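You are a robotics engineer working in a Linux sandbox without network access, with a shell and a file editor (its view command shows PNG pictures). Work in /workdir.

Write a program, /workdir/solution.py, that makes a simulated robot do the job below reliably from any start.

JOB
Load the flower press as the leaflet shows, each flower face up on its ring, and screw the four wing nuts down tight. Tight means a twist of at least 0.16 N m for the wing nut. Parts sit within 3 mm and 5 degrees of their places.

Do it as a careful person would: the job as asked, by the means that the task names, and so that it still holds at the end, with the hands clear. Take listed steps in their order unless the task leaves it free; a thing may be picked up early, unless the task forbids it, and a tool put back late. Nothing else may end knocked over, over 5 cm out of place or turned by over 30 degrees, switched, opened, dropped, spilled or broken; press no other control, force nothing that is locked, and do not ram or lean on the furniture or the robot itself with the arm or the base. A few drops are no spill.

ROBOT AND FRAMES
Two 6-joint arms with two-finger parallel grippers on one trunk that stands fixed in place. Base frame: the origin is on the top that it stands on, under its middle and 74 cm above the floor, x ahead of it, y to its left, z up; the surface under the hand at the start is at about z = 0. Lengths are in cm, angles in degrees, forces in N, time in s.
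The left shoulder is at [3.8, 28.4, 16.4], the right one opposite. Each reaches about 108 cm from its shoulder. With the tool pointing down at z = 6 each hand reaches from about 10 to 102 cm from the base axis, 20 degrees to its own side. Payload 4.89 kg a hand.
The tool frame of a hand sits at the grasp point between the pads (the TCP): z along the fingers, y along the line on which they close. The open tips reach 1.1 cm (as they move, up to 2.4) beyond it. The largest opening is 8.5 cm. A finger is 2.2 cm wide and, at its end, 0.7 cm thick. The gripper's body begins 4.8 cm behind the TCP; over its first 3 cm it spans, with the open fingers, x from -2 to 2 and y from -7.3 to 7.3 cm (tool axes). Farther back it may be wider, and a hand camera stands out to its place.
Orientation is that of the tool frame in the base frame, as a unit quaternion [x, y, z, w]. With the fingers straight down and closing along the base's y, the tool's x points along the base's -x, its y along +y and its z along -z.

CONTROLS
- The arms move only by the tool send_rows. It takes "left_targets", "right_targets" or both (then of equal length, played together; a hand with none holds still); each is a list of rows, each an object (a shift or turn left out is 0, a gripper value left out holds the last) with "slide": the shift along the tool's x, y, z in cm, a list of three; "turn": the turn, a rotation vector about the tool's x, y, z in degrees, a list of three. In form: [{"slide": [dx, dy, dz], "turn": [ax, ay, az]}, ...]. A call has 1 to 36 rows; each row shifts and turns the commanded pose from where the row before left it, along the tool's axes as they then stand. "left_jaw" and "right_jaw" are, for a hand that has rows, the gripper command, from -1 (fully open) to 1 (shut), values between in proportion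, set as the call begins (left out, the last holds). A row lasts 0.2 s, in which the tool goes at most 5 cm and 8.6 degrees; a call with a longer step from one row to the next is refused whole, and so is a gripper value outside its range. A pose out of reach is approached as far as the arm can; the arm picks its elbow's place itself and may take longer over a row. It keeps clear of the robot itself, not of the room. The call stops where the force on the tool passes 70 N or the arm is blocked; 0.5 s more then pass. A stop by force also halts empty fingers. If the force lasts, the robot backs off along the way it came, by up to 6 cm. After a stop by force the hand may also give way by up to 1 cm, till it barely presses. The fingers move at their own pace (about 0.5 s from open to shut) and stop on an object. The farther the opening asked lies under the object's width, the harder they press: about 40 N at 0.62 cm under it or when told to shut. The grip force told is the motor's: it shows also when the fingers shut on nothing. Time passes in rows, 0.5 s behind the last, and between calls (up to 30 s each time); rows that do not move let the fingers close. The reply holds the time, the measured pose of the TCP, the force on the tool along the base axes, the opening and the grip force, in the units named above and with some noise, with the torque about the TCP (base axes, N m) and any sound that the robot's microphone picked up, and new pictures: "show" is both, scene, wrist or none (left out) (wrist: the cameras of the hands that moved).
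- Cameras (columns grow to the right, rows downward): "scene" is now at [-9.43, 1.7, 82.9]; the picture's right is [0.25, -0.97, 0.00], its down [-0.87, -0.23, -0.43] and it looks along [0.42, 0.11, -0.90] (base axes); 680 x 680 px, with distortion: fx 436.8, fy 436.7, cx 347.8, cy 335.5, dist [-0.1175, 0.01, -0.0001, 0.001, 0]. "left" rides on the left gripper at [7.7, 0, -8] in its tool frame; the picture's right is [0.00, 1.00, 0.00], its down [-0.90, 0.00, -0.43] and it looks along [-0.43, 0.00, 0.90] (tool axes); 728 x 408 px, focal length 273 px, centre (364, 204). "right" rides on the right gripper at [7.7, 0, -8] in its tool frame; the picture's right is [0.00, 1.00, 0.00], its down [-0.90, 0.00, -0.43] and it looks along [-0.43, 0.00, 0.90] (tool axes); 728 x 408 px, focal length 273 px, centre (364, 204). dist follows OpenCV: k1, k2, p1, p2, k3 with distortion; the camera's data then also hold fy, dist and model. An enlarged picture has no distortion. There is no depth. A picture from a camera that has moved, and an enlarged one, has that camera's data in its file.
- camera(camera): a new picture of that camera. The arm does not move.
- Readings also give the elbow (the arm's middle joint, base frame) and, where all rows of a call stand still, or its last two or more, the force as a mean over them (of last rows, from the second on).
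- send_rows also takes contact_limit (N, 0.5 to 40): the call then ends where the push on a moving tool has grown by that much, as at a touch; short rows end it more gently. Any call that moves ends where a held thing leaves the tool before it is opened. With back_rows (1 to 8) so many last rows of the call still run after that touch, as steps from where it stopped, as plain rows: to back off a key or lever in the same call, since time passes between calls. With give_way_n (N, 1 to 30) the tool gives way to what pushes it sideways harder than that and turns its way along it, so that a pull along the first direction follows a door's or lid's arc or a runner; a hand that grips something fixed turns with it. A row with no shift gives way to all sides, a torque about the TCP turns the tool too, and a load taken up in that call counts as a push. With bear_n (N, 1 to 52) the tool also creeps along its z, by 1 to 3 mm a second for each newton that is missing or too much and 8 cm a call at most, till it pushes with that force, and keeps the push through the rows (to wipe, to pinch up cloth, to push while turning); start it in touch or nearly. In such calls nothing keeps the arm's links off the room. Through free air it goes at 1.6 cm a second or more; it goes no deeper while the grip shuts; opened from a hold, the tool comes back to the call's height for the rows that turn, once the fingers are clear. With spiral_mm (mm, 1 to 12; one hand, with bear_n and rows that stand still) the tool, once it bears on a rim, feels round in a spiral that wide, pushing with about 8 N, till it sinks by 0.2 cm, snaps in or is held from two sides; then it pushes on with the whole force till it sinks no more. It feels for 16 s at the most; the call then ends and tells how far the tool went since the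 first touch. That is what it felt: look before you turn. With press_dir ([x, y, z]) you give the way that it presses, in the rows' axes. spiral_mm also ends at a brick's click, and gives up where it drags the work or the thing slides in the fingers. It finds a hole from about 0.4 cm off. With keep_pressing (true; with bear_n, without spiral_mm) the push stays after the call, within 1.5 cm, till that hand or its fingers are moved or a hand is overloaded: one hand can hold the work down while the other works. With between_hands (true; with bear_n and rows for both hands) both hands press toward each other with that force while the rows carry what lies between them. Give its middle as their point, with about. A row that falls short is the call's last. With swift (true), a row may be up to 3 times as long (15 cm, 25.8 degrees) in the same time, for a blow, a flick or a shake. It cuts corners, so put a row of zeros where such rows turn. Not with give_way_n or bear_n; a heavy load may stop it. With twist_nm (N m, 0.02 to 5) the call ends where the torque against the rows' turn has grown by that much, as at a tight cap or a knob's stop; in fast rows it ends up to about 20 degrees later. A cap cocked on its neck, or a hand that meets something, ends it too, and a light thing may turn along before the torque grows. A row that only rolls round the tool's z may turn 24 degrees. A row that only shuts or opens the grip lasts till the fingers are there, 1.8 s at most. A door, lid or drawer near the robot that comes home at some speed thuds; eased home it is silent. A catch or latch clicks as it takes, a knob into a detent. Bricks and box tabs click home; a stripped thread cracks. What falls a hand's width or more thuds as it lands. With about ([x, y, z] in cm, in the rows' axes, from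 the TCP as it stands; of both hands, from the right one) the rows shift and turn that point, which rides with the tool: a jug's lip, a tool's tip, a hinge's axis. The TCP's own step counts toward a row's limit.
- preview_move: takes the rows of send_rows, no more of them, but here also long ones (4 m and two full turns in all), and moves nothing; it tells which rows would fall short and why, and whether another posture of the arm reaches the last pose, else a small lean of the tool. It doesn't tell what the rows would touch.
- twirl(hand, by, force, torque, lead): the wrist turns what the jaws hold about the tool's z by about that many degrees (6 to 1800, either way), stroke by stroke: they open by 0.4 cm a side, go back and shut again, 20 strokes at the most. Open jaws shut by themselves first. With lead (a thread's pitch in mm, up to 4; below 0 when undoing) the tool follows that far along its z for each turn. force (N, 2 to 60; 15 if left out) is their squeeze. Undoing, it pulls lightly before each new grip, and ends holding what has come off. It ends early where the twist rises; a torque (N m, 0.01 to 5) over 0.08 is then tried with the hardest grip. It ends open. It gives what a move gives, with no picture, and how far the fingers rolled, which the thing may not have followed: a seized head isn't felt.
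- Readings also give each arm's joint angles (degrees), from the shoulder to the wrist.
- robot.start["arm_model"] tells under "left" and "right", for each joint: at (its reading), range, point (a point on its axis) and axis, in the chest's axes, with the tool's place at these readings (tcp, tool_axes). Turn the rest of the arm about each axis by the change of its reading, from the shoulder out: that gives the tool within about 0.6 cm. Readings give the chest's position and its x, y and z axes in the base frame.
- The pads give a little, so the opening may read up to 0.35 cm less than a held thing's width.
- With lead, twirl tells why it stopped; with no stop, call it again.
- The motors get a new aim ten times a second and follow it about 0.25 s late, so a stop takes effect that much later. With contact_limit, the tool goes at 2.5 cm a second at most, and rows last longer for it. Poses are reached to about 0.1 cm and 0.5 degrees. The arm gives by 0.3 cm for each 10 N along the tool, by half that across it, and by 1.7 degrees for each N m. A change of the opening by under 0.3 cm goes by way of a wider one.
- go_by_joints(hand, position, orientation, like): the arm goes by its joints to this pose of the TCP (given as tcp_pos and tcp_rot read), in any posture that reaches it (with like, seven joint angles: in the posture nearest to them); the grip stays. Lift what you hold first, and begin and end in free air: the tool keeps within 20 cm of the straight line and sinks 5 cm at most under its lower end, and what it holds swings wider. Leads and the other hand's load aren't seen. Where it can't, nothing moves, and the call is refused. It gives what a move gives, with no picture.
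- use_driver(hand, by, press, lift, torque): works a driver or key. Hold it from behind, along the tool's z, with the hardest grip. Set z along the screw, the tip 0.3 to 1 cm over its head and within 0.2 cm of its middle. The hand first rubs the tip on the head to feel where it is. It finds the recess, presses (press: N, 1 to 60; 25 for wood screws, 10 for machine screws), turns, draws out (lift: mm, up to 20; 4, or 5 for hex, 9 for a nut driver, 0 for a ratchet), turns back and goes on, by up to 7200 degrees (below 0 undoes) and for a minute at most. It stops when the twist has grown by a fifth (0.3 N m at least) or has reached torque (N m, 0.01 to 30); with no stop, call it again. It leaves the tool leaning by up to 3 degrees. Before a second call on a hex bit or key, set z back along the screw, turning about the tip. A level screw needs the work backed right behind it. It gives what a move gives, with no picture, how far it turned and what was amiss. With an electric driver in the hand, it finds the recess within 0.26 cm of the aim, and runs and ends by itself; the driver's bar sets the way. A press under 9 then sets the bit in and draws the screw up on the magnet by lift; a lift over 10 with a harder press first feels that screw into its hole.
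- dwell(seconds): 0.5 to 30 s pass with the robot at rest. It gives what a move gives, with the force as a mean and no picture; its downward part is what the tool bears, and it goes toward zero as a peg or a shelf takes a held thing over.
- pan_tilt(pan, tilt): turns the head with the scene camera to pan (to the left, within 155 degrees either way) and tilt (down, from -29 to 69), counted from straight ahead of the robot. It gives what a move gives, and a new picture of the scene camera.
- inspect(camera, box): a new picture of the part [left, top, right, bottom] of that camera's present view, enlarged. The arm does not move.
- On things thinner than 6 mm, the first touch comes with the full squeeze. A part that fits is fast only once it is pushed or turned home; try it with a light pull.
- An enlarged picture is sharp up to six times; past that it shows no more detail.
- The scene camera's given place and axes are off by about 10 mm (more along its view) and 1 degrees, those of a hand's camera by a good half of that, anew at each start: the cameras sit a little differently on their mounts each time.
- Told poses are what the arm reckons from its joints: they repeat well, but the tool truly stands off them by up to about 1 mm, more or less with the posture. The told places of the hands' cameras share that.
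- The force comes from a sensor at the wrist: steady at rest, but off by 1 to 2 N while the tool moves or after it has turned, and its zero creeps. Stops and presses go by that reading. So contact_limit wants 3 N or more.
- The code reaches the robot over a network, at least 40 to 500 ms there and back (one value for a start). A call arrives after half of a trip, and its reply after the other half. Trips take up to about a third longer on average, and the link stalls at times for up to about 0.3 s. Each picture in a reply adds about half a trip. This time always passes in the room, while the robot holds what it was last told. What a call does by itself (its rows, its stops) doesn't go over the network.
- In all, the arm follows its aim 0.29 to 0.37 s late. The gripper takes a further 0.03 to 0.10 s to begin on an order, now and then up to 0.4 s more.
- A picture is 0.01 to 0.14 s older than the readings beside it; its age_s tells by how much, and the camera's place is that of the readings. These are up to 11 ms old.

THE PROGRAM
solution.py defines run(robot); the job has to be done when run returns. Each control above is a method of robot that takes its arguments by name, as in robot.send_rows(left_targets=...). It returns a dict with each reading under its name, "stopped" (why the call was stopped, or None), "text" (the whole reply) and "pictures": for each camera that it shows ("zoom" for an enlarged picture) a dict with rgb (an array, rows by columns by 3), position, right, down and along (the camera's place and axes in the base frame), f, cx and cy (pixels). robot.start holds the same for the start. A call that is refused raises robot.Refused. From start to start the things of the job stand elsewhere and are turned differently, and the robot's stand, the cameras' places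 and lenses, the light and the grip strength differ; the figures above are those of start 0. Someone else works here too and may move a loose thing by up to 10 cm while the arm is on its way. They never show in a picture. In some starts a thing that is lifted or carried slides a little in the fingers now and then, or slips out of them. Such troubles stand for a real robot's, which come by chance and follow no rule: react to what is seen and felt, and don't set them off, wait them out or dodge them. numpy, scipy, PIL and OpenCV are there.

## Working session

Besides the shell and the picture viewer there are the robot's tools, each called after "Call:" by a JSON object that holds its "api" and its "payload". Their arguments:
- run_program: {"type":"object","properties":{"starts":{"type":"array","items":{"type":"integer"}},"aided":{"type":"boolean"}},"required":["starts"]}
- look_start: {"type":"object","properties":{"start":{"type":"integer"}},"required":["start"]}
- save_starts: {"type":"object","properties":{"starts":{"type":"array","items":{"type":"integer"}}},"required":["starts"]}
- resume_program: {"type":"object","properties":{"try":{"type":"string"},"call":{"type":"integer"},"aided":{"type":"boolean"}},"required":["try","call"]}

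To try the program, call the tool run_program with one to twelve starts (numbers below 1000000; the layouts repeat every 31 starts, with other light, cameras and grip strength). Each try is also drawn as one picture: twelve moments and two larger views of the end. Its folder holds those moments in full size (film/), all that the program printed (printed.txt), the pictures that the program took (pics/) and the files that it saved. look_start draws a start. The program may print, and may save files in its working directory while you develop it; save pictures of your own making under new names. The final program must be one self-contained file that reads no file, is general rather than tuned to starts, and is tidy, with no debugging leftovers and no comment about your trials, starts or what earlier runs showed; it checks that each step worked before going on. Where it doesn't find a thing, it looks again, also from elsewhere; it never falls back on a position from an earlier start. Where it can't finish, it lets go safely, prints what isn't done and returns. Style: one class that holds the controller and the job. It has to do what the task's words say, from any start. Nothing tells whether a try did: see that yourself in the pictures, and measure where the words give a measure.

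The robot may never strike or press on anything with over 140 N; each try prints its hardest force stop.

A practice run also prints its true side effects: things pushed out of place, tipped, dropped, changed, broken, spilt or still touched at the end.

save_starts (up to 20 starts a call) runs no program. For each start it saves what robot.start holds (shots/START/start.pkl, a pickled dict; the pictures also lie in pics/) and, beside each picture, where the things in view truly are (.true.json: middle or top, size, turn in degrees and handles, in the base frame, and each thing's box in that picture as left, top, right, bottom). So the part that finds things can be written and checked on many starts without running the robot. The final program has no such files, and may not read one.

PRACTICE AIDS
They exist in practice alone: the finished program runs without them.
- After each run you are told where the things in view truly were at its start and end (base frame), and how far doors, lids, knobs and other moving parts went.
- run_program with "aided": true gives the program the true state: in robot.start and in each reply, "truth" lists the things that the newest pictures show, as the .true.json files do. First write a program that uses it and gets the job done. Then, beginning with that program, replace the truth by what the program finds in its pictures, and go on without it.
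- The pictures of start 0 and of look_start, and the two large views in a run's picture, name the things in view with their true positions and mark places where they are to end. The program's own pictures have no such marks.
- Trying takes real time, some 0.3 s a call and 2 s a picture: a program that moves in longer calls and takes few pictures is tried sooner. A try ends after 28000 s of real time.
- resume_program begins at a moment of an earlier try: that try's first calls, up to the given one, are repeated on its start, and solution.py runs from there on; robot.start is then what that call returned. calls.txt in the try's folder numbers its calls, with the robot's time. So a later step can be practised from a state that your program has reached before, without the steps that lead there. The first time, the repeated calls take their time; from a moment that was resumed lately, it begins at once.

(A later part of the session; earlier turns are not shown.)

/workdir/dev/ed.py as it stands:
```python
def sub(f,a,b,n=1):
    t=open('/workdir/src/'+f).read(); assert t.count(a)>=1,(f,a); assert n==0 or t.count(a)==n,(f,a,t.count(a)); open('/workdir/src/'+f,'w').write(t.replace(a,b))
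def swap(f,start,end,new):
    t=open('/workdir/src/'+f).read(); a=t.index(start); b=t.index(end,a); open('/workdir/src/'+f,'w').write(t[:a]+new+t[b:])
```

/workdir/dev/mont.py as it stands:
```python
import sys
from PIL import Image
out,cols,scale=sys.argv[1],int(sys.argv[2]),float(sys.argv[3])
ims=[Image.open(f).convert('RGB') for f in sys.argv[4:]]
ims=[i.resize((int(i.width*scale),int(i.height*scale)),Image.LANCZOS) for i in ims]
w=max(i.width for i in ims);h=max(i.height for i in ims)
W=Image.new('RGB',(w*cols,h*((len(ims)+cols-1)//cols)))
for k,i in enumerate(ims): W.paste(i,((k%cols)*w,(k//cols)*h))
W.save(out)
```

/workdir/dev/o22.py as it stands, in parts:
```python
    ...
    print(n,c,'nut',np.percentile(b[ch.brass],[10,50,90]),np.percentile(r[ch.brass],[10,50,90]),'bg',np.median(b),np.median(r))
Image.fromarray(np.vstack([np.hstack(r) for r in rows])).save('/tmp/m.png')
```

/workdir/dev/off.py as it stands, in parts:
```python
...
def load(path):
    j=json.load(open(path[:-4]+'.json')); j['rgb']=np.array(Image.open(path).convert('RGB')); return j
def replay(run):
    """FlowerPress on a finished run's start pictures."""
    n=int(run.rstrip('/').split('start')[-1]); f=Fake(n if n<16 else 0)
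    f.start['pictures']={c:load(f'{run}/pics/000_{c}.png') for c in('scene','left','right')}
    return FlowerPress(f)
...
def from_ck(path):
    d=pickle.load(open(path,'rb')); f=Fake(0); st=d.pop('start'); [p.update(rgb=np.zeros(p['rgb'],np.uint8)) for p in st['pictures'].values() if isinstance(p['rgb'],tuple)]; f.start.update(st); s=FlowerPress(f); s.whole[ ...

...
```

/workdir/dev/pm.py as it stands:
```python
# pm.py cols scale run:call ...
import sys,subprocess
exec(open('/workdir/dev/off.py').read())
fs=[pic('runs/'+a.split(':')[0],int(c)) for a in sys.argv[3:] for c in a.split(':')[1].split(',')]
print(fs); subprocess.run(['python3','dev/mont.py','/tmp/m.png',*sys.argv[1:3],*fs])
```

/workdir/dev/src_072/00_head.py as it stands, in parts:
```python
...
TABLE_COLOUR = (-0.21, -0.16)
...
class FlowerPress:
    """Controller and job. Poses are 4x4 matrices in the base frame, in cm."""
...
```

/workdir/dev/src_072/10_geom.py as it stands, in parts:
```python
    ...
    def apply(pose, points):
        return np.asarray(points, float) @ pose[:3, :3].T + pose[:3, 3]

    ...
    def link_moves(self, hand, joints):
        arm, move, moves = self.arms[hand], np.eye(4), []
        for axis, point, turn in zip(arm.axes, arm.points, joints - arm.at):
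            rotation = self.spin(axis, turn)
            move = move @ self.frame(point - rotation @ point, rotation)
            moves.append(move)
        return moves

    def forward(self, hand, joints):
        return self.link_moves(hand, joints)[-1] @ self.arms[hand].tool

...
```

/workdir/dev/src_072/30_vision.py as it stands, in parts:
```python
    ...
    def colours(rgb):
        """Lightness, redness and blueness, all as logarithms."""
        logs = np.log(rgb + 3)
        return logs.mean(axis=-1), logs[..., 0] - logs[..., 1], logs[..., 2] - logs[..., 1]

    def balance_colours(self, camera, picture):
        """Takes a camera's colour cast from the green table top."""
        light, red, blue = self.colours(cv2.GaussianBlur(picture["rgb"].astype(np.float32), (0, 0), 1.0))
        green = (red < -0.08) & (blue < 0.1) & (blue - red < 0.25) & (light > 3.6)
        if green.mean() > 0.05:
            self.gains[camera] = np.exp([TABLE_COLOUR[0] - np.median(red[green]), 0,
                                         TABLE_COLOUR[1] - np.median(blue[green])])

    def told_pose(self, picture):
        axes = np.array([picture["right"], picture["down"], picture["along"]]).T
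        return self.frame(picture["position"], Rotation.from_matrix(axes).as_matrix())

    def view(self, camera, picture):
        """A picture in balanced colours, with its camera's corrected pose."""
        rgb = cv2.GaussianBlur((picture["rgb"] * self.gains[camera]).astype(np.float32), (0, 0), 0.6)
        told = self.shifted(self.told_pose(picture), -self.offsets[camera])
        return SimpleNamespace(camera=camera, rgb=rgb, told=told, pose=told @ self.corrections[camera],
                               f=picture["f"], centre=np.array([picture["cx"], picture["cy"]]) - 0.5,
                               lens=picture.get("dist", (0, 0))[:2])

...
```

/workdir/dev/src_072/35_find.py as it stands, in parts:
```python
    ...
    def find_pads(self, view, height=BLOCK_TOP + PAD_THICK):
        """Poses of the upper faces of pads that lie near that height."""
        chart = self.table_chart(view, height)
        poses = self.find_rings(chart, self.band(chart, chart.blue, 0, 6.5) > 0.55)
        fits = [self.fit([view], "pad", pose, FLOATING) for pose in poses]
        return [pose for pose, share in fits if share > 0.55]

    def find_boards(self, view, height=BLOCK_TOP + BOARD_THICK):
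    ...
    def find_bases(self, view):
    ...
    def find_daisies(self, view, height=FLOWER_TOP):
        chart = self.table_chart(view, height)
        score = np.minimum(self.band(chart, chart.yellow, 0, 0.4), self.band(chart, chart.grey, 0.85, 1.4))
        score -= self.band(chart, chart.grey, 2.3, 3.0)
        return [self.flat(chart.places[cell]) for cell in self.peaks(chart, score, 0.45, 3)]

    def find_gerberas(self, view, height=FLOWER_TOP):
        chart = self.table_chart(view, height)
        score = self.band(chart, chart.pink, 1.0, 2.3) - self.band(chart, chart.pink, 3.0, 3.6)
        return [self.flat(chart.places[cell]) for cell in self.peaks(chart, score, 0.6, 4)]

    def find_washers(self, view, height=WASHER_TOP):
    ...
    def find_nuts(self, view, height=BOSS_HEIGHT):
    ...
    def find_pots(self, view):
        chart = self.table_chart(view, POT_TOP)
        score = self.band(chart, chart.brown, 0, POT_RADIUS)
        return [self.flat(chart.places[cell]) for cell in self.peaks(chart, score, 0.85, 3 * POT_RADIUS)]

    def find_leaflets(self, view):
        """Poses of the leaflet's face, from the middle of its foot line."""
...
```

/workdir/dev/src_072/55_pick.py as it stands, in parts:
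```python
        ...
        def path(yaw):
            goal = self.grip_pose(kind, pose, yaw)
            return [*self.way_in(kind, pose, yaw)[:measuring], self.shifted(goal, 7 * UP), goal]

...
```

```bash
cd /workdir; cat > /tmp/c.py <<'E'
exec(open('/workdir/dev/off.py').read())
seen={}
for r in sorted(glob.glob('runs/*_start*')):
    n=int(r.split('start')[-1].split('_')[0]) if r.split('start')[-1].split('_')[0].isdigit() else None
    import os
    if n is not None and n not in seen and os.path.exists(r+'/pics/000_scene.png'): seen[n]=r
def old(rgb):
    light, red, blue = FlowerPress.colours(cv2.GaussianBlur(rgb.astype(np.float32), (0, 0), 1.0))
    green = (red < -0.08) & (blue < 0.1) & (blue - red < 0.25) & (light > 3.6)
    return np.median(red[green]),np.median(blue[green]),green.mean()
def new(rgb):
    light, red, blue = FlowerPress.colours(cv2.GaussianBlur(rgb.astype(np.float32), (0, 0), 2.0))
    lit=light>3.6
    greenness=-(red+blue)
    green=lit&(greenness>np.percentile(greenness[lit],90))
    for _ in range(3):
        colour=np.median(red[green]),np.median(blue[green])
        green=lit&(np.hypot(red-colour[0],blue-colour[1])<0.1)
    return *colour,green.mean()
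A=[]
for n,r in sorted(seen.items()):
    for c in ('scene','left','right'):
        rgb=np.array(Image.open(f'{r}/pics/000_{c}.png').convert('RGB'))
        o,w=old(rgb),new(rgb); A.append(w)
        if max(abs(o[0]-w[0]),abs(o[1]-w[1]))>0.015 or o[2]<0.2 or w[2]<0.2: print(n,c,np.array(o),np.array(w))
A=np.array(A); print(len(A),A.min(0),A.max(0),A.std(0),(A[:,0]+A[:,1]).min(),(A[:,0]+A[:,1]).max())
E
python3 /tmp/c.py
```

```text
1 scene [-0.2  -0.24  0.18] [-0.2  -0.24  0.15]
2 scene [-0.23 -0.23  0.22] [-0.23 -0.23  0.15]
5 scene [-0.24 -0.14  0.16] [-0.24 -0.14  0.14]
6 scene [-0.28 -0.13  0.19] [-0.29 -0.13  0.15]
7 scene [-0.2  -0.2   0.21] [-0.2  -0.2   0.18]
7 left [-0.13 -0.22  0.2 ] [-0.13 -0.22  0.19]
8 scene [-0.18 -0.2   0.21] [-0.18 -0.2   0.19]
9 scene [-0.2  -0.17  0.19] [-0.21 -0.17  0.16]
10 scene [-0.19 -0.18  0.22] [-0.2  -0.18  0.2 ]
11 scene [-0.17 -0.24  0.22] [-0.17 -0.24  0.2 ]
12 scene [-0.24 -0.14  0.19] [-0.24 -0.14  0.16]
13 scene [-0.23 -0.17  0.22] [-0.23 -0.17  0.19]
14 scene [-0.2  -0.18  0.19] [-0.21 -0.18  0.15]
15 scene [-0.23 -0.17  0.18] [-0.23 -0.17  0.16]
16 scene [-0.24 -0.18  0.23] [-0.25 -0.19  0.18]
17 scene [-0.23 -0.11  0.2 ] [-0.24 -0.11  0.18]
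18 scene [-0.19 -0.17  0.19] [-0.19 -0.17  0.16]
19 scene [-0.2  -0.17  0.23] [-0.2  -0.17  0.19]
19 right [-0.24 -0.15  0.2 ] [-0.25 -0.15  0.19]
20 scene [-0.19 -0.2   0.17] [-0.19 -0.2   0.15]
20 right [-0.21 -0.2   0.2 ] [-0.22 -0.2   0.19]
21 scene [-0.24 -0.13  0.18] [-0.24 -0.14  0.16]
22 scene [-0.2  -0.19  0.19] [-0.2  -0.19  0.16]
23 scene [-0.23 -0.13  0.2 ] [-0.23 -0.13  0.17]
24 scene [-0.19 -0.2   0.19] [-0.19 -0.2   0.16]
25 scene [-0.16 -0.23  0.21] [-0.16 -0.23  0.16]
26 scene [-0.26 -0.12  0.24] [-0.27 -0.12  0.18]
28 right [-0.22 -0.2   0.21] [-0.22 -0.2   0.19]
29 scene [-0.23 -0.12  0.24] [-0.23 -0.13  0.2 ]
30 scene [-0.24 -0.12  0.22] [-0.24 -0.12  0.2 ]
30 right [-0.27 -0.12  0.21] [-0.27 -0.12  0.2 ]
33 scene [-0.21 -0.2   0.21] [-0.21 -0.2   0.18]
35 right [-0.21 -0.18  0.21] [-0.21 -0.18  0.2 ]
37 scene [-0.24 -0.15  0.19] [-0.25 -0.15  0.15]
40 scene [-0.21 -0.17  0.22] [-0.22 -0.17  0.18]
41 scene [-0.22 -0.17  0.19] [-0.22 -0.17  0.16]
42 scene [-0.18 -0.16  0.23] [-0.18 -0.17  0.19]
44 scene [-0.15 -0.24  0.19] [-0.14 -0.25  0.15]
45 scene [-0.28 -0.11  0.23] [-0.28 -0.11  0.18]
45 right [-0.26 -0.12  0.21] [-0.26 -0.12  0.2 ]
49 scene [-0.24 -0.17  0.22] [-0.24 -0.17  0.2 ]
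50 scene [-0.27 -0.13  0.19] [-0.27 -0.13  0.16]
51 scene [-0.22 -0.21  0.21] [-0.22 -0.22  0.17]
52 scene [-0.24 -0.13  0.2 ] [-0.24 -0.13  0.16]
53 scene [-0.1  -0.03  0.02] [-0.   -0.35  0.19]
53 left [-0.17 -0.27  0.21] [-0.17 -0.27  0.2 ]
54 scene [-0.19 -0.2   0.21] [-0.19 -0.2   0.19]
62 scene [-0.25 -0.18  0.2 ] [-0.25 -0.18  0.17]
63 scene [-0.25 -0.15  0.21] [-0.25 -0.16  0.18]
65 scene [-0.25 -0.15  0.23] [-0.26 -0.16  0.2 ]
66 scene [-0.23 -0.14  0.21] [-0.24 -0.15  0.16]
67 scene [-0.18 -0.22  0.2 ] [-0.18 -0.22  0.16]
71 scene [-0.2  -0.19  0.22] [-0.2  -0.19  0.17]
72 scene [-0.19 -0.19  0.21] [-0.19 -0.19  0.18]
73 scene [-0.25 -0.15  0.22] [-0.26 -0.15  0.19]
93 scene [-0.16 -0.18  0.2 ] [-0.16 -0.18  0.19]
94 scene [-0.19 -0.13  0.17] [-0.2  -0.13  0.15]
107 scene [-0.2  -0.16  0.21] [-0.2  -0.16  0.17]
107 left [-0.22 -0.17  0.21] [-0.22 -0.17  0.18]
132 scene [-0.18 -0.19  0.18] [-0.18 -0.19  0.16]
132 left [-0.11 -0.25  0.18] [-0.1  -0.25  0.2 ]
135 scene [-0.28 -0.17  0.21] [-0.28 -0.17  0.16]
192 [-0.3  -0.35  0.14] [-0.   -0.11  0.38] [0.04 0.04 0.06] -0.4711296558380127 -0.29869985580444336
```

```bash
cd /workdir; cp -r src dev/src_072b 2>/dev/null; cat > /tmp/ed1.py <<'E'
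exec(open('dev/ed.py').read())
swap('30_vision.py','    def balance_colours','    def told_pose','''    def balance_colours(self, camera, picture):
        """Takes a camera's colour cast from the table top, which is the greenest large thing in view."""
        light, red, blue = self.colours(cv2.GaussianBlur(picture["rgb"].astype(np.float32), (0, 0), 2.0))
        tints = np.stack([red, blue], axis=-1)[light > min(3.6, np.median(light))]
        colour = np.median(tints[tints.sum(axis=1) <= np.percentile(tints.sum(axis=1), 10)], axis=0)
        for _ in range(2):
            distances = np.linalg.norm(tints - colour, axis=1)
            colour = np.median(tints[distances <= distances.min() + 0.1], axis=0)
        self.gains[camera] = np.exp(np.insert(TABLE_COLOUR - colour, 1, 0))

''')
E
python3 /tmp/ed1.py; cat > /tmp/c2.py <<'E'
exec(open('/workdir/dev/off.py').read())
s=replay('runs/072_start53'); print(s.gains)
for f in ['008','009','010','011']:
    p=load(f'runs/072_start53/pics/{f}_scene.png'); s.balance_colours('scene',p); v=s.view('scene',p)
    print(s.gains['scene'],[b[:3,3] for b in s.find_bases(v)],[b[:3,3] for b in s.find_pads(v)],[b[:3,3] for b in s.find_leaflets(v)],[b[:3,3] for b in s.find_pots(v)],len(s.find_daisies(v)),len(s.find_gerberas(v)),len(s.find_nuts(v)),len(s.find_washers(v)),len(s.find_boards(v)))
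p=load(f'runs/072_start53/pics/008_scene.png'); v=s.view('scene',p)
Image.fromarray(np.hstack([p['rgb'],np.clip(v.rgb,0,255).astype(np.uint8)])).save('/tmp/m.png')
import os
L=[]
for r in sorted(glob.glob('runs/*_start*')):
    for c in ('scene','left','right'):
        if os.path.exists(f'{r}/pics/000_{c}.png') and r[5:8]>'045':
            rgb=np.array(Image.open(f'{r}/pics/000_{c}.png').convert('RGB')); light,red,blue=s.colours(rgb.astype(np.float32))
            s.balance_colours(c,{'rgb':rgb}); g=np.log(s.gains[c]); m=np.hypot(red+g[0]+0.21,blue+g[2]+0.16)<0.1
            L.append((round(float(np.median(light[m])),2),r[9:],c))
L=sorted(set(L)); print(L[:8],L[-8:])
E
python3 /tmp/c2.py
```

```text
{'scene': array([0.81, 1.  , 1.21]), 'left': array([0.96, 1.  , 1.12]), 'right': array([1.  , 1.  , 1.11])}
[0.81 1.   1.21] [array([32.98, 11.41,  0.97])] [] [array([54.68,  1.68,  0.  ])] [array([61.2 , 58.98, 13.  ])] 3 1 3 5 1
[0.81 1.   1.21] [array([33.09, 12.31,  1.36])] [] [array([55.06,  2.55,  0.  ])] [array([61.85, 60.49, 13.  ])] 2 1 2 4 1
[0.81 1.   1.21] [array([33.13, 12.32,  1.28])] [] [array([55.05,  2.56,  0.  ])] [array([61.69, 60.34, 13.  ])] 2 1 1 4 1
[0.81 1.   1.21] [array([32.83, 10.8 ,  0.59])] [] [array([54.26,  0.99,  0.  ])] [] 1 1 3 4 1
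[(4.3, 'start14', 'left'), (4.32, 'start132', 'left'), (4.36, 'start107', 'left'), (4.36, 'start44', 'left'), (4.36, 'start73', 'scene'), (4.37, 'start17', 'left'), (4.39, 'start5', 'scene'), (4.4, 'start1', 'left')] [(4.79, 'start9', 'scene'), (4.8, 'start51', 'scene'), (4.8, 'start54', 'right'), (4.81, 'start28', 'right'), (4.82, 'start19', 'right'), (4.82, 'start62', 'right'), (4.87, 'start45', 'scene'), (4.89, 'start25', 'right')]
```

View /tmp/m.png

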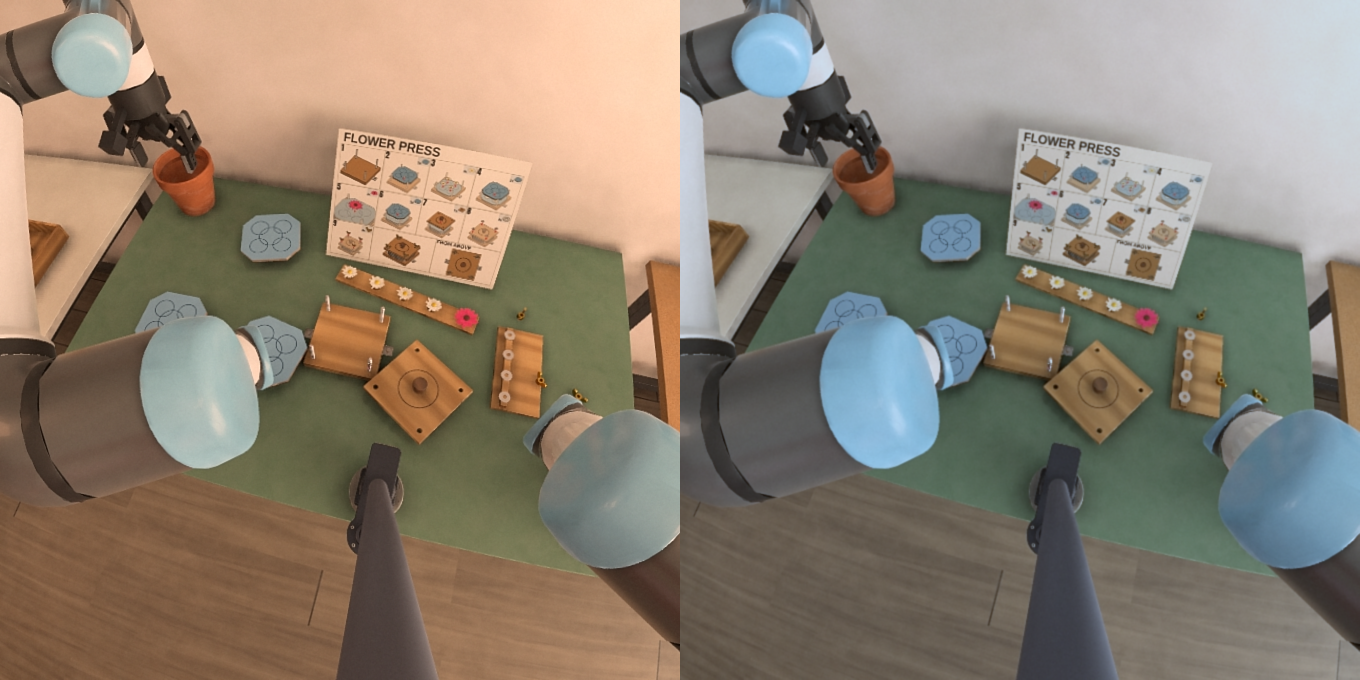

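```bash
cd /workdir; grep -vE 'preview|brass|sight|stroke|held at' runs/072_start27/log.txt | head -70; ls runs/072_start27 runs/072_start27/film; cat runs/072_start27/printed.txt | head -30
```

```text
[45s #39] readings right [-0.03 -0.07 -0.02  0.    0.05] 0.02
[45s #39] calibrate right 8 [-0.34 -0.5   0.45 -0.08  0.14 -0.36] [25.49  8.01  1.8 ] 0.014 0.012
[100s #85] readings left [ 0.1   0.05 -0.03  0.07 -0.04] 0.019
[100s #85] calibrate left 8 [ 0.09 -0.14 -0.02 -0.23 -0.39  0.4 ] [25.47  7.99  1.8 ] 0.03 0.017
[126s #100] head [-0.03  0.08  1.48 -0.39 -0.34 -0.72] 0.008
[126s #100] [('pot', 57, 58), ('leaflet', 46, -1), ('wall', 65, -1), ('stack', 25, 8), ('bolts', 25, 8), ('pad', 22, 44), ('pad', 51, 32), ('board', 25, -9), ('daisy', 40, -12), ('daisy', 40, -5), ('daisy', 40, 2), ('daisy', 40, 10), ('gerbera', 39, -20), ('washer', 19, -26), ('washer', 24, -27), ('nut', 6, -16), ('nut', 23, -42), ('nut', 35, -27), ('nut', 36, -40), ('pad', 13, 22), ('washer', 9, -25), ('washer', 14, -26)] -9.029
[126s #100] checkpoint s1
[126s #100] checkpoint s2
[126s #101] plan 1.339 left [13.25 21.67] -1 90 -179.97 skew 0
[133s #104] close 0.889 [13.34 21.72  3.2   0.    0.   80.89]
[145s #112] head sees 0.978
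[145s #112] grip change [ 0.31 -0.02 -0.   -0.    0.    0.13]
[147s #113] down left [32.18, 7.93, 16.21] F [0.0, 0.4, -0.4] T [-0.04, -0.01, 0.05] w 0.66 35.7 
[150s #114] down left [32.1, 7.9, 11.81] F [0.1, -0.5, -0.1] T [0.04, -0.02, -0.07] w 0.66 36.0 
[150s #115] head sees 0.972
[150s #115] grip change [-0.01  0.01 -0.   -0.    0.   -0.06]
[151s #116] down left [31.82, 8.0, 10.57] F [0.6, 1.1, 0.5] T [-0.03, -0.12, 0.08] w 0.66 36.0 
[158s #120] head sees 0.956
[158s #120] laid pad [ 0.03  0.08 -0.28 -0.11 -0.24  0.18]
[158s #120] checkpoint s3
[161s #124] rings 1.0 [-0.08  0.02  0.    0.    0.    0.34] [(0.0, [0.0, 0.0]), (0.0, [0.0, 0.0]), (0.0, [0.0, 0.0]), (0.0, [0.0, 0.0])]
[161s #125] pick daisy left [39.72  2.13  2.3 ] daisy 300 0 1.5 0
[167s #131] locate daisy [39.74  2.19  2.18] miss 0.006
[175s #137] gripped left [39.72, 2.23, 3.92] F [-0.2, 0.0, 0.0] T [-0.01, -0.03, 0.0] w 3.95 0.8 
[177s #139] in hand daisy 0.75 [ 0.02 -0.08  0.    0.    0.    0.  ]
[182s #144] in hand daisy 0.75 [ 0.01 -0.03  0.   -0.    0.    0.  ]
[193s #155] rings 0.967 [-0.08  0.04  0.    0.    0.    0.3 ] [(np.float64(1.0), [0.03, -0.02]), (0.0, [0.0, 0.0]), (0.0, [0.0, 0.0]), (0.0, [0.0, 0.0])]
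[193s #156] pick daisy left [39.56 -5.07  2.3 ] daisy 300 0 1.5 0
[199s #162] locate daisy [39.68 -5.01  2.15] miss 0.003
[207s #168] gripped left [39.64, -4.96, 3.89] F [-0.2, 0.1, 0.0] T [-0.01, -0.03, 0.0] w 3.92 1.0 
[209s #170] in hand daisy 0.778 [-0.   -0.04 -0.    0.    0.    0.  ]
[213s #175] in hand daisy 0.778 [ 0. -0.  0. -0.  0. -0.]
[222s #184] rings 0.939 [-0.06  0.03  0.    0.    0.    0.32] [(np.float64(1.0), [0.04, -0.02]), (np.float64(1.0), [-0.03, 0.05]), (0.0, [0.0, 0.0]), (0.0, [0.0, 0.0])]
[222s #185] pick daisy left [39.75  9.59  2.3 ] daisy 300 0 1.5 0
[227s #191] locate daisy [39.8   9.39  2.21] miss 0.007
[236s #197] gripped left [39.78, 9.39, 3.93] F [-0.1, 0.0, -0.6] T [0.01, -0.03, 0.0] w 3.92 0.6 
[238s #199] in hand daisy 0.778 [-0.01 -0.02  0.    0.   -0.   -0.  ]
[243s #204] in hand daisy 0.778 [ 0.02 -0.03  0.   -0.   -0.   -0.  ]
[253s #214] rings 0.906 [-0.09  0.04  0.    0.    0.    0.32] [(np.float64(1.0), [0.02, -0.03]), (np.float64(1.0), [-0.05, 0.04]), (np.float64(1.0), [0.11, 0.04]), (0.0, [0.0, 0.0])]
[253s #215] pick daisy left [ 39.56 -12.11   2.3 ] daisy 300 0 1.5 0
[258s #221] locate daisy [ 39.59 -12.2    2.17] miss 0.017
[269s #229] gripped left [39.61, -12.2, 3.82] F [-0.2, 0.1, -0.1] T [-0.03, -0.03, 0.0] w 3.92 2.0 
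[271s #231] in hand daisy 0.778 [ 0.02 -0.03  0.    0.    0.    0.  ]
[276s #236] in hand daisy 0.75 [-0.    0.01  0.   -0.    0.    0.  ]
[283s #244] rings 0.883 [-0.09  0.04  0.    0.    0.    0.34] [(np.float64(1.0), [0.02, -0.02]), (np.float64(0.97), [-0.03, 0.05]), (np.float64(1.0), [0.11, 0.03]), (np.float64(1.0), [-0.05, 0.02])]
[283s #244] checkpoint s4
[283s #245] plan 0.438 left [21.68 44.01] -1 90 -179.97 skew 0
[288s #248] close 0.928 [21.79 43.92  3.2   0.    0.   -1.18]
[298s #253] SETBACK the pad did not come along
[327s #268] plan 0.816 right [50.88 31.55] -1 270 -179.986 skew 0
[335s #271] close 0.983 [50.78 31.57  3.2   0.    0.   81.19]
[355s #280] head sees 0.972
[355s #280] grip change [ 0.23  0.04  0.    0.   -0.   -0.25]
[357s #281] down right [32.23, 8.06, 16.12] F [-0.2, 0.4, -0.2] T [-0.02, -0.05, 0.04] w 0.66 36.2 
[359s #282] down right [32.04, 8.07, 12.46] F [0.0, -0.1, 0.0] T [0.0, -0.04, -0.01] w 0.66 36.0 
[359s #283] head sees 0.978
[359s #283] grip change [ 0.    0.05 -0.   -0.    0.    0.11]
[361s #284] down right [31.75, 8.12, 11.19] F [0.3, -0.3, -0.1] T [-0.02, -0.08, 0.01] w 0.66 35.8 
[368s #288] head sees 0.956
[368s #288] laid pad [ 0.01  0.04 -0.24 -0.12 -0.17  0.04]
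[368s #288] checkpoint s5
[374s #292] rings 0.983 [-0.09  0.01  0.    0.    0.    0.16] [(0.0, [0.0, 0.0])]
[385s #297] pick gerbera right [ 39.25 -19.88   2.3 ] gerbera 30 0 1.5 0
[391s #303] locate gerbera [ 39.5  -20.21   2.23] miss 0.021
[402s #311] gripped right [39.53, -20.19, 3.7] F [0.3, -0.5, 0.4] T [0.06, 0.05, 0.01] w 5.35 0.9 
[404s #313] in hand gerbera 0.694 [-0.06 -0.04  0.   -0.   -0.    0.  ]
[409s #318] in hand gerbera 0.694 [-0.04  0.03  0.   -0.    0.    0.  ]
[417s #326] rings 0.872 [-0.11 -0.    0.    0.    0.    0.19] [(np.float64(1.0), [-0.01, 0.11])]
[417s #326] checkpoint s6
[554s #404] Traceback (most recent call last):
runs/072_start27:
calls.txt
ck_s1_100.pkl
ck_s2_100.pkl
ck_s3_120.pkl
ck_s4_244.pkl
ck_s5_288.pkl
ck_s6_326.pkl
film
film.png
log.txt
pics
printed.txt
solution.py
text.txt

runs/072_start27/film:
00_0s.png
01_23s.png
02_57s.png
03_79s.png
04_107s.png
05_140s.png
06_187s.png
07_231s.png
08_288s.png
09_362s.png
10_475s.png
11_561s.png
Trying again: the pad did not come along
Stopped: no loose pad is to be seen. Not done: the third pad, the top board, the washers, putting on the wing nuts, tightening wing nut 1, tightening wing nut 2, tightening wing nut 3, tightening wing nut 4.
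```

```bash
cd /workdir; awk '{n=substr($1,2)+0} n>=246 && n<=267' runs/072_start27/text.txt | cut -c1-420; python3 dev/mont.py /tmp/m.png 2 1.0 runs/072_start27/film/08_288s.png runs/072_start27/film/09_362s.png
```

```text
#246 preview_move {'left_targets': 16} l=None j=None w=None F=None every row is in reach
#247 send_rows {'left_targets': 14, 'left_jaw': 0.05882352941176472} l=[21.48, 35.24, 8.82] j=[29.3, -17.6, 0.0, 150.5, 107.6, 128.5, -143.1] w=3.95 F=[1.1, 1.6, 0.2] left joints allow a turn about the tool's z of: [30.0, -310.0]
#248 inspect {'camera': 'left', 'box': [139, 82, 532, 302]} 1.85 times; it has an f, cx and cy of its own
#249 send_rows {'left_targets': 3, 'contact_limit': 10} l=[21.69, 35.05, 3.73] j=[29.6, -5.4, 0.0, 154.5, 123.8, 128.7, -142.4] w=3.95 F=[0.7, 0.6, 0.7] left joints allow a turn about the tool's z of: [30.0, -310.0]
#250 send_rows {'left_targets': 4, 'contact_limit': 8} l=[21.64, 37.77, 3.7] j=[23.8, -8.5, 0.0, 158.8, 129.6, 130.9, -149.5] w=3.95 F=[-0.2, 0.0, -0.2] left joints allow a turn about the tool's z of: [20.0, -320.0]
#251 send_rows {'left_targets': 6} l=[21.7, 39.16, 8.52] j=[28.6, -9.2, 0.0, 152.2, 105.3, 139.6, -134.8] w=3.99 F=[0.0, -0.1, -0.6] left joints allow a turn about the tool's z of: [40.0, -310.0]
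#252 send_rows {'left_targets': 1, 'left_jaw': 1.0} l=[21.82, 39.01, 8.21] j=[28.8, -8.4, 0.0, 152.2, 106.5, 139.4, -133.2] w=2.62 F=[4.0, -9.8, -13.8] left_mean force: [3.51, -6.42, -9.75] | right_mean force: [-0.42, -0.45, -0.07] | left joints allow a turn about the tool's z of: [40.0, -310.0]
#253 send_rows {'left_targets': 3} l=[21.91, 38.18, 12.77] j=[30.4, -16.7, 0.0, 147.4, 93.0, 138.6, -133.4] w=1.78 F=[8.1, -5.5, -3.5] left joints allow a turn about the tool's z of: [40.0, -310.0]
#254 send_rows {'left_targets': 3} l=[21.85, 38.37, 16.77] j=[29.9, -21.6, 0.0, 142.9, 82.5, 138.6, -134.8] w=0.73 F=[-0.3, 0.7, -0.4] left joints allow a turn about the tool's z of: [40.0, -310.0]
#255 preview_move {'left_targets': 4} l=None j=None w=None F=None every row is in reach
#256 send_rows {'left_targets': 2} l=[21.68, 38.11, 12.5] j=[30.8, -15.4, 0.0, 147.2, 92.3, 138.4, -132.1] w=0.73 F=[-0.3, 0.1, -0.5] left joints allow a turn about the tool's z of: [40.0, -300.0]
#257 send_rows {'left_targets': 11, 'contact_limit': 5} l=[21.68, 39.19, 8.49] j=[28.6, -9.2, 0.0, 152.4, 105.7, 139.7, -134.7] w=0.73 F=[0.1, -0.6, 1.5] left joints allow a turn about the tool's z of: [40.0, -310.0]
#258 send_rows {'left_targets': 1, 'left_jaw': 0.05882352941176472} l=[21.68, 39.19, 8.49] j=[28.6, -9.2, 0.0, 152.4, 105.8, 139.7, -134.7] w=3.99 F=[0.2, 0.3, 0.1] left_mean force: [0.03, 0.01, 0.32] | right_mean force: [-0.2, -0.45, 0.01] | left joints allow a turn about the tool's z of: [40.0, -310.0]
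#259 send_rows {'left_targets': 13} l=[21.66, 34.99, 8.71] j=[29.4, -16.9, 0.0, 150.3, 108.1, 128.3, -142.8] w=3.99 F=[0.2, -0.2, 0.0] left joints allow a turn about the tool's z of: [30.0, -310.0]
#260 send_rows {'left_targets': 4} l=[21.65, 35.01, 15.98] j=[29.4, -27.0, 0.0, 142.4, 90.2, 128.3, -142.9] w=3.99 F=[0.2, -0.5, -0.3] left joints allow a turn about the tool's z of: [30.0, -310.0]
#261 preview_move {'left_targets': 24} l=None j=None w=None F=None every row is in reach
#262 preview_move {'left_targets': 24} l=None j=None w=None F=None every row is in reach
#263 send_rows {'left_targets': 22} l=[25.03, 33.56, 23.59] j=[-1.4, -27.9, 0.0, 124.6, 73.4, 100.6, -22.6] w=3.99 F=[-2.3, -1.6, -1.3] left joints allow a turn about the tool's z of: [150.0, -190.0]
#264 camera {'camera': 'left'} taken
#265 preview_move {'left_targets': 29} l=None j=None w=None F=None every row is in reach
#266 send_rows {'left_targets': 36} l=[-28.02, 87.82, 39.03] j=[-139.6, 10.8, 0.0, 71.0, 79.0, 91.3, -16.2] w=3.99 F=[-6.1, -3.8, -3.4] left joints allow a turn about the tool's z of: [150.0, -190.0]
#267 send_rows {'left_targets': 7} l=[-46.64, 75.33, 40.0] j=[-160.2, 16.9, 0.0, 62.6, 79.4, 89.6, -15.5] w=3.99 F=[-6.5, -4.0, -3.3] left joints allow a turn about the tool's z of: [160.0, -190.0]
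```

View /tmp/m.png

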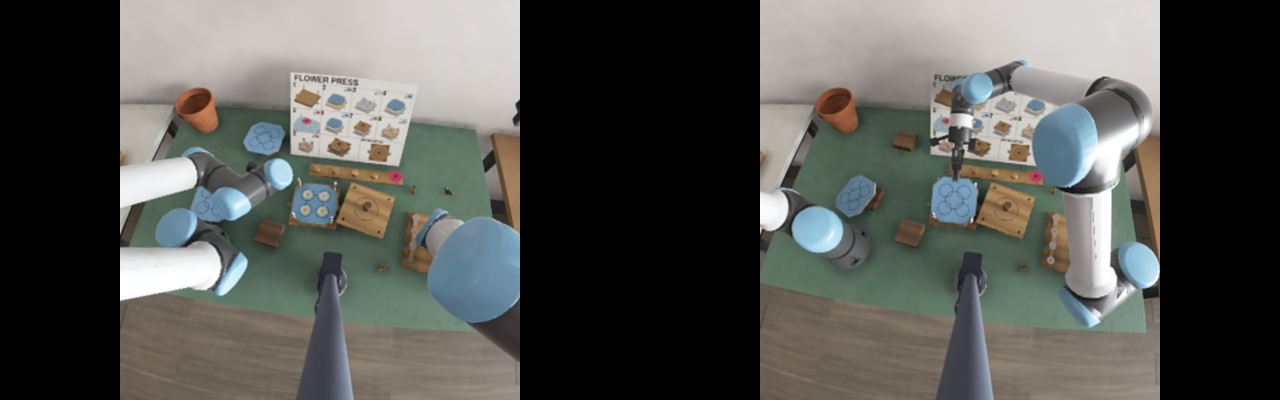

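```bash
cd /workdir; python3 dev/pm.py 2 1.0 072_start27:248,264; python3 - <<'E'
exec(open('/workdir/dev/bench.py').read())
s=from_ck('runs/072_start27/ck_s4_244.pkl')
a=s.arms['left']; print(a.points,a.axes,a.at,a.limits)
j=np.array([28.8, -8.4, 152.2, 106.5, 139.4, -133.2])
m=s.link_moves('left',j)
for l,st,en,r in a.links: print(l,s.apply(m[l],st),s.apply(m[l],en),r)
print(s.forward('left',j))
E
```

```text
['runs/072_start27/pics/281_zoom.png', 'runs/072_start27/pics/298_left.png']Traceback (most recent call last):
  File "<stdin>", line 2, in <module>
  File "<string>", line 23, in from_ck
  File "sol", line 111, in __init__
  File "sol", line 559, in balance_colours
    return _quantile_unchecked(
        a, q, axis, out, overwrite_input, method, keepdims, weights)
    return _ureduce(a,
                    func=_quantile_ureduce_func,
    ...<5 lines>...
                    overwrite_input=overwrite_input,
                    method=method)
    r = func(a, **kwargs)
    result = _quantile(arr,
                       quantiles=q,
    ...<2 lines>...
                       out=out,
                       weights=wgt)
    slices_having_nans = np.isnan(arr[-1, ...])
                                  ~~~^^^^^^^^^
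IndexError: index -1 is out of bounds for axis 0 with size 0
```

View /tmp/m.png

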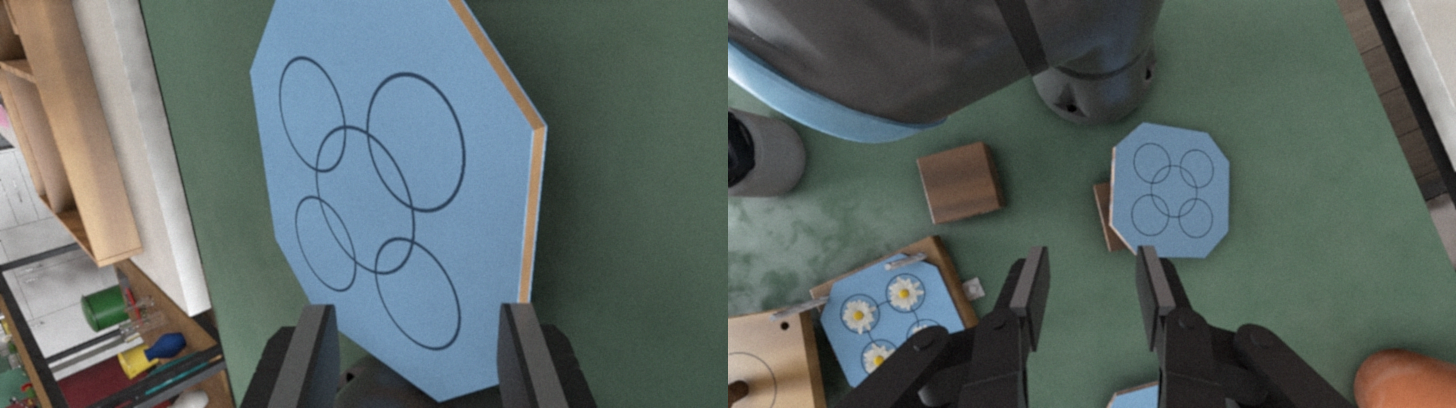

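```bash
cd /workdir; grep -vE 'preview|brass|stroke|held at' runs/072_start29/log.txt | awk '{n=substr($2,2)+0} n>=620' | cut -c1-200 | head -120; awk '{n=substr($1,2)+0} n>=627 && n<=645' runs/072_start29/text.txt | grep -v preview| cut -c1-260
```

```text
[729s #627] pick nut right [ 22.6  -48.33   1.  ] nut 328.201 -35 1.5 0
[734s #630] sight nut 0.913 [ 21.96 -48.44   1.  ] 160.47
[736s #633] sight nut 0.967 [ 21.96 -48.41   1.  ] 163.427
[736s #633] locate nut [ 21.94 -48.43   0.95] miss 0.026
[747s #639] gripped right [22.78, -48.39, 2.76] F [0.3, 0.0, -0.5] T [0.01, 0.07, -0.03] w 1.48 22.4 
[749s #640] SETBACK the nut did not come along
[760s #652] pick nut right [ 23.53 -50.78   1.  ] nut 342.35 -20 1.5 0
[766s #655] sight nut 0.329 [ 23.62 -50.57   1.  ] 156.806
[766s #655] sight nut 0.329 [ 23.62 -50.57   1.  ] 156.806
[766s #655] sight nut 0.274 [ 23.05 -51.21   1.8 ] 157.164
[768s #658] sight nut 0.36 [ 23.06 -51.17   1.  ] 166.936
[768s #658] sight nut 0.36 [ 23.06 -51.17   1.  ] 166.936
[768s #658] sight nut 0.302 [ 22.79 -51.06   1.8 ] 165.512
[768s #658] nut outline [ 23.39 -51.29   0.86] -23.655 [-0.32  0.95  0.04] 0.115
[768s #658] SETBACK a nut moved while it was measured
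[780s #670] pick nut right [ 23.06 -51.17   1.  ] nut 358.806 -20 1.5 0
[786s #673] sight nut 0.266 [ 22.9  -51.17   1.  ] 159.929
[786s #673] sight nut 0.266 [ 22.9  -51.17   1.  ] 159.929
[786s #673] sight nut 0.251 [ 23.   -51.18   1.8 ] 159.834
[788s #676] sight nut 0.369 [ 23.06 -51.08   1.  ] 159.384
[788s #676] sight nut 0.369 [ 23.06 -51.08   1.  ] 159.384
[788s #676] sight nut 0.3 [ 22.83 -51.05   1.8 ] 157.268
[788s #676] nut outline [ 23.28 -51.34   0.47] 157.541 [ 0.11 -0.79  0.6 ] 0.111
[788s #676] SETBACK a nut moved while it was measured
[800s #688] pick nut right [ 23.06 -51.08   1.  ] nut 317.929 -20 1.5 0
[806s #691] sight nut 0.319 [ 22.93 -51.15   1.  ] 155.063
[806s #691] sight nut 0.319 [ 22.93 -51.15   1.  ] 155.063
[806s #691] sight nut 0.31 [ 22.99 -51.22   1.8 ] 155.161
[808s #694] sight nut 0.313 [ 23.05 -51.17   1.  ] 167.525
[808s #694] sight nut 0.313 [ 23.05 -51.17   1.  ] 167.525
[808s #694] sight nut 0.307 [ 23.54 -50.53   1.8 ] 165.3
[808s #694] nut outline [ 23.38 -51.41   0.93] -23.32 [0.04 0.98 0.22] 0.103
[808s #694] SETBACK a nut moved while it was measured
[820s #706] pick nut right [ 23.05 -51.17   1.  ] nut 335.063 -35 1.5 0
[826s #709] sight nut 0.276 [ 22.88 -51.22   1.  ] 154.981
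[826s #709] sight nut 0.276 [ 22.88 -51.22   1.  ] 154.981
[826s #709] sight nut 0.291 [ 23.16 -51.35   1.8 ] 154.127
[828s #712] sight nut 0.302 [ 22.96 -51.21   1.8 ] 174.268
[828s #712] sight nut 0.334 [ 22.94 -51.15   1.  ] 179.588
[828s #712] sight nut 0.302 [ 22.96 -51.21   1.8 ] 174.268
[828s #712] nut outline [ 23.22 -51.33   0.47] -21.956 [-0.04  0.91 -0.42] 0.097
[832s #715] pick nut left [ 23.22 -51.33   0.47] wings 68.044 -50 1.5 0
[841s #719] sight nut 0.423 [ 23.41 -50.93   0.47] 159.173
[841s #719] sight nut 0.525 [ 23.49 -50.68   1.  ] 158.623
[841s #719] sight nut 0.64 [ 23.67 -50.23   1.8 ] 157.784
[843s #722] sight nut 0.362 [ 23.65 -50.31   1.8 ] 161.819
[843s #722] sight nut 0.472 [ 23.55 -50.58   1.  ] 158.062
[843s #722] sight nut 0.362 [ 23.65 -50.31   1.8 ] 161.819
[843s #722] nut outline [ 23.22 -51.2    1.05] 168.403 [-0.16 -0.41  0.9 ] 0.072
[854s #726] pick nut right [ 23.22 -51.2    1.05] wings 258.403 -50 1.403 0
[858s #729] sight nut 0.246 [ 23.9  -51.04   1.05] 156.589
[858s #729] sight nut 0.239 [ 23.73 -51.41   1.  ] 155.87
[858s #729] sight nut 0.313 [ 23.8  -51.46   1.8 ] 155.405
[859s #732] sight nut 0.269 [ 24.   -51.64   1.8 ] 157.603
[859s #732] sight nut 0.257 [ 24.08 -51.37   1.  ] 156.114
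[859s #732] sight nut 0.269 [ 24.   -51.64   1.8 ] 157.603
[859s #732] nut outline [ 23.34 -51.34   0.52] -21.431 [-0.1   0.95 -0.29] 0.067
[864s #735] pick nut left [ 23.34 -51.34   0.52] wings 68.569 -50 1.5 0
[873s #739] sight nut 0.389 [ 23.4  -50.9    0.52] 161.879
[873s #739] sight nut 0.47 [ 23.51 -50.66   1.  ] 162.201
[873s #739] sight nut 0.648 [ 23.64 -50.21   1.8 ] 158.175
[875s #742] sight nut 0.361 [ 23.65 -50.34   1.8 ] 160.473
[875s #742] sight nut 0.469 [ 23.52 -50.62   1.  ] 158.058
[875s #742] sight nut 0.361 [ 23.65 -50.34   1.8 ] 160.473
[875s #742] nut outline [ 23.57 -50.76   1.44] -10.364 [-0.02  0.65 -0.76] 0.094
[886s #746] pick nut right [ 23.57 -50.76   1.44] wings 259.636 -50 1.5 0
[890s #749] sight nut 0.286 [ 23.87 -51.28   1.44] 155.313
[890s #749] sight nut 0.265 [ 23.92 -51.03   1.  ] 156.165
[890s #749] sight nut 0.295 [ 23.84 -51.49   1.8 ] 155.738
[892s #752] sight nut 0.223 [ 23.18 -50.92   1.8 ] 156.456
[892s #752] sight nut 0.277 [ 23.03 -51.15   1.  ] 154.794
[892s #752] sight nut 0.223 [ 23.18 -50.92   1.8 ] 156.456
[892s #752] nut outline [ 23.33 -51.46   0.78] -21.774 [-0.05  0.95 -0.3 ] 0.069
[896s #755] pick nut left [ 23.33 -51.46   0.78] wings 68.226 -50 1.5 0
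[906s #759] sight nut 0.515 [ 23.47 -50.69   0.78] 160.117
[906s #759] sight nut 0.551 [ 23.52 -50.58   1.  ] 159.534
[906s #759] sight nut 0.671 [ 23.68 -50.22   1.8 ] 157.008
[907s #762] sight nut 0.422 [ 23.67 -50.33   1.8 ] 161.505
[907s #762] sight nut 0.517 [ 23.56 -50.6    1.  ] 159.442
[907s #762] sight nut 0.422 [ 23.67 -50.33   1.8 ] 161.505
[907s #762] nut outline [ 23.51 -50.47   2.  ] -19.63 [ 0.09 -0.2   0.98] 0.093
[907s #762] locate nut [ 23.55 -50.54   1.17] miss 0.04
[907s #762] SETBACK no nut lies where it can be gripped upright
[928s #776] pick nut right [ 23.55 -50.54   1.17] nut 359.008 -35 1.5 0
[931s #779] sight nut 0.317 [ 22.84 -51.28   1.17] 155.295
[931s #779] sight nut 0.31 [ 22.76 -51.28   1.  ] 155.227
[931s #779] sight nut 0.326 [ 23.1  -51.27   1.8 ] 154.992
[933s #782] sight nut 0.299 [ 22.96 -51.19   1.8 ] -176.448
[933s #782] sight nut 0.288 [ 22.95 -51.15   1.  ] 179.072
[933s #782] sight nut 0.299 [ 22.96 -51.19   1.8 ] -176.448
[933s #782] nut outline [ 23.3  -51.3    0.41] -22.952 [-0.04  0.99 -0.12] 0.084
[937s #785] pick nut left [ 23.3  -51.3    0.41] wings 67.048 -50 1.5 0
[946s #789] sight nut 0.368 [ 23.41 -50.95   0.41] 157.718
[946s #789] sight nut 0.483 [ 23.55 -50.6    1.  ] 154.588
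[946s #789] sight nut 0.676 [ 23.7  -50.19   1.8 ] 159.951
[948s #792] sight nut 0.399 [ 23.65 -50.31   1.8 ] 158.99
[948s #792] sight nut 0.535 [ 23.53 -50.57   1.  ] 161.862
[948s #792] sight nut 0.399 [ 23.65 -50.31   1.8 ] 158.99
[948s #792] nut outline [ 23.28 -51.19   1.05] 155.098 [ 0.02 -0.51  0.86] 0.085
[948s #793] pick nut left [ 23.28 -51.19   1.05] wings 425.098 -50 1.5 0
[950s #796] sight nut 0.519 [ 23.5  -50.6    1.05] 156.029
[950s #796] sight nut 0.511 [ 23.49 -50.64   1.  ] 156.689
[950s #796] sight nut 0.653 [ 23.71 -50.17   1.8 ] 158.917
[952s #799] sight nut 0.364 [ 23.64 -50.36   1.8 ] 160.028
[952s #799] sight nut 0.534 [ 23.52 -50.61   1.  ] 161.222
[952s #799] sight nut 0.364 [ 23.64 -50.36   1.8 ] 160.028
[952s #799] nut outline [ 23.44 -50.98   0.7 ] 154.698 [0.17 0.27 0.95] 0.104
[952s #799] Traceback (most recent call last):
#629 send_rows {'right_targets': 19, 'right_jaw': 0.3647058823529411} r=[31.85, -54.03, 11.52] j=[-45.7, -0.8, 0.0, 124.8, 89.8, 97.8, -11.3] w=2.66 F=[0.7, -2.3, -2.9] right joints allow a turn about the tool's z of: [180.0, -160.0]
#630 inspect {'camera': 'right', 'box': [250, 79, 475, 205]} 3.24 times; it has an f, cx and cy of its own
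#632 send_rows {'right_targets': 4, 'right_jaw': 0.3647058823529411} r=[24.74, -50.11, 6.58] j=[-49.9, -7.8, 0.0, 140.4, 99.1, 100.2, -15.2] w=2.66 F=[1.2, -2.7, -3.3] right joints allow a turn about the tool's z of: [190.0, -160.0]
#633 inspect {'camera': 'right', 'box': [222, 151, 503, 308]} 2.59 times; it has an f, cx and cy of its own
#635 send_rows {'right_targets': 1, 'right_jaw': 0.3999999999999999} r=[24.69, -50.12, 6.58] j=[-49.9, -7.8, 0.0, 140.4, 99.1, 100.3, -15.3] w=2.59 F=[1.4, -2.4, -3.2] left_mean force: [0.31, 2.23, -1.25] | right_mean force: [1.37, -2.59, -3.28] | right joints
#636 send_rows {'right_targets': 15, 'contact_limit': 5} r=[25.16, -48.31, 2.81] j=[-33.4, -2.1, 0.0, 145.0, 113.2, 109.6, -30.7] w=2.59 F=[-0.7, 0.4, 1.8] right joints allow a turn about the tool's z of: [200.0, -140.0]
#637 send_rows {'right_targets': 17, 'contact_limit': 4} r=[22.87, -48.4, 2.76] j=[-36.1, -5.5, 0.0, 148.5, 114.2, 110.9, -33.2] w=2.59 F=[0.3, 0.1, -0.5] right joints allow a turn about the tool's z of: [200.0, -140.0]
#638 send_rows {'right_targets': 1} r=[22.78, -48.39, 2.76] j=[-36.2, -5.6, 0.0, 148.6, 114.2, 110.9, -33.3] w=2.59 F=[0.8, -0.3, -0.5] right joints allow a turn about the tool's z of: [200.0, -140.0]
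#639 send_rows {'right_targets': 1, 'right_jaw': 0.8352941176470589} r=[22.78, -48.39, 2.76] j=[-36.2, -5.6, 0.0, 148.6, 114.2, 110.9, -33.3] w=1.48 F=[0.3, 0.0, -0.5] left_mean force: [0.29, 2.11, -0.9] | right_mean force: [0.46, -0.13, -0.6] | right joints a
#640 send_rows {'right_targets': 5} r=[25.11, -48.27, 6.45] j=[-33.4, -8.4, 0.0, 142.4, 104.3, 109.5, -30.7] w=0.65 F=[0.1, -0.4, -1.1] right joints allow a turn about the tool's z of: [200.0, -140.0]
#641 send_rows {'right_targets': 1, 'right_jaw': 0.45882352941176474} r=[25.12, -48.27, 6.45] j=[-33.4, -8.4, 0.0, 142.4, 104.3, 109.5, -30.7] w=2.27 F=[-0.2, 0.0, -1.1] left_mean force: [0.29, 2.05, -0.63] | right_mean force: [-0.06, -0.27, -1.02] | right joi
#642 send_rows {'right_targets': 4} r=[27.44, -48.14, 9.77] j=[-31.0, -9.0, 0.0, 136.3, 96.9, 108.4, -28.5] w=2.27 F=[-0.5, -0.1, -0.8] right joints allow a turn about the tool's z of: [200.0, -140.0]
#643 send_rows {'right_targets': 4} r=[27.39, -48.12, 15.93] j=[-31.1, -15.0, 0.0, 130.2, 84.8, 108.3, -28.5] w=2.27 F=[-0.4, -0.4, -0.7] right joints allow a turn about the tool's z of: [200.0, -140.0]
```

```bash
cd /workdir; python3 dev/pm.py 4 0.55 072_start29:655,658,673,676,709,712,719,722,729,732,749,752; tail -40 runs/072_start29/printed.txt | cut -c1-250; grep -n -i "wing nut" runs/072_start29/*.txt | head
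```

```text
['runs/072_start29/pics/706_zoom.png', 'runs/072_start29/pics/709_zoom.png', 'runs/072_start29/pics/725_zoom.png', 'runs/072_start29/pics/728_zoom.png', 'runs/072_start29/pics/762_zoom.png', 'runs/072_start29/pics/765_zoom.png', 'runs/072_start29/pics/772_zoom.png', 'runs/072_start29/pics/775_zoom.png', 'runs/072_start29/pics/782_zoom.png', 'runs/072_start29/pics/785_zoom.png', 'runs/072_start29/pics/803_zoom.png', 'runs/072_start29/pics/806_zoom.png']
Trying again: the nut did not come along
Trying again: a nut moved while it was measured
Trying again: a nut moved while it was measured
Trying again: a nut moved while it was measured
Trying again: no nut lies where it can be gripped upright
Stopped: a nut moved while it was measured. Not done: putting on the wing nuts, tightening wing nut 1, tightening wing nut 2, tightening wing nut 3, tightening wing nut 4.
runs/072_start29/printed.txt:6:Stopped: a nut moved while it was measured. Not done: putting on the wing nuts, tightening wing nut 1, tightening wing nut 2, tightening wing nut 3, tightening wing nut 4.
```

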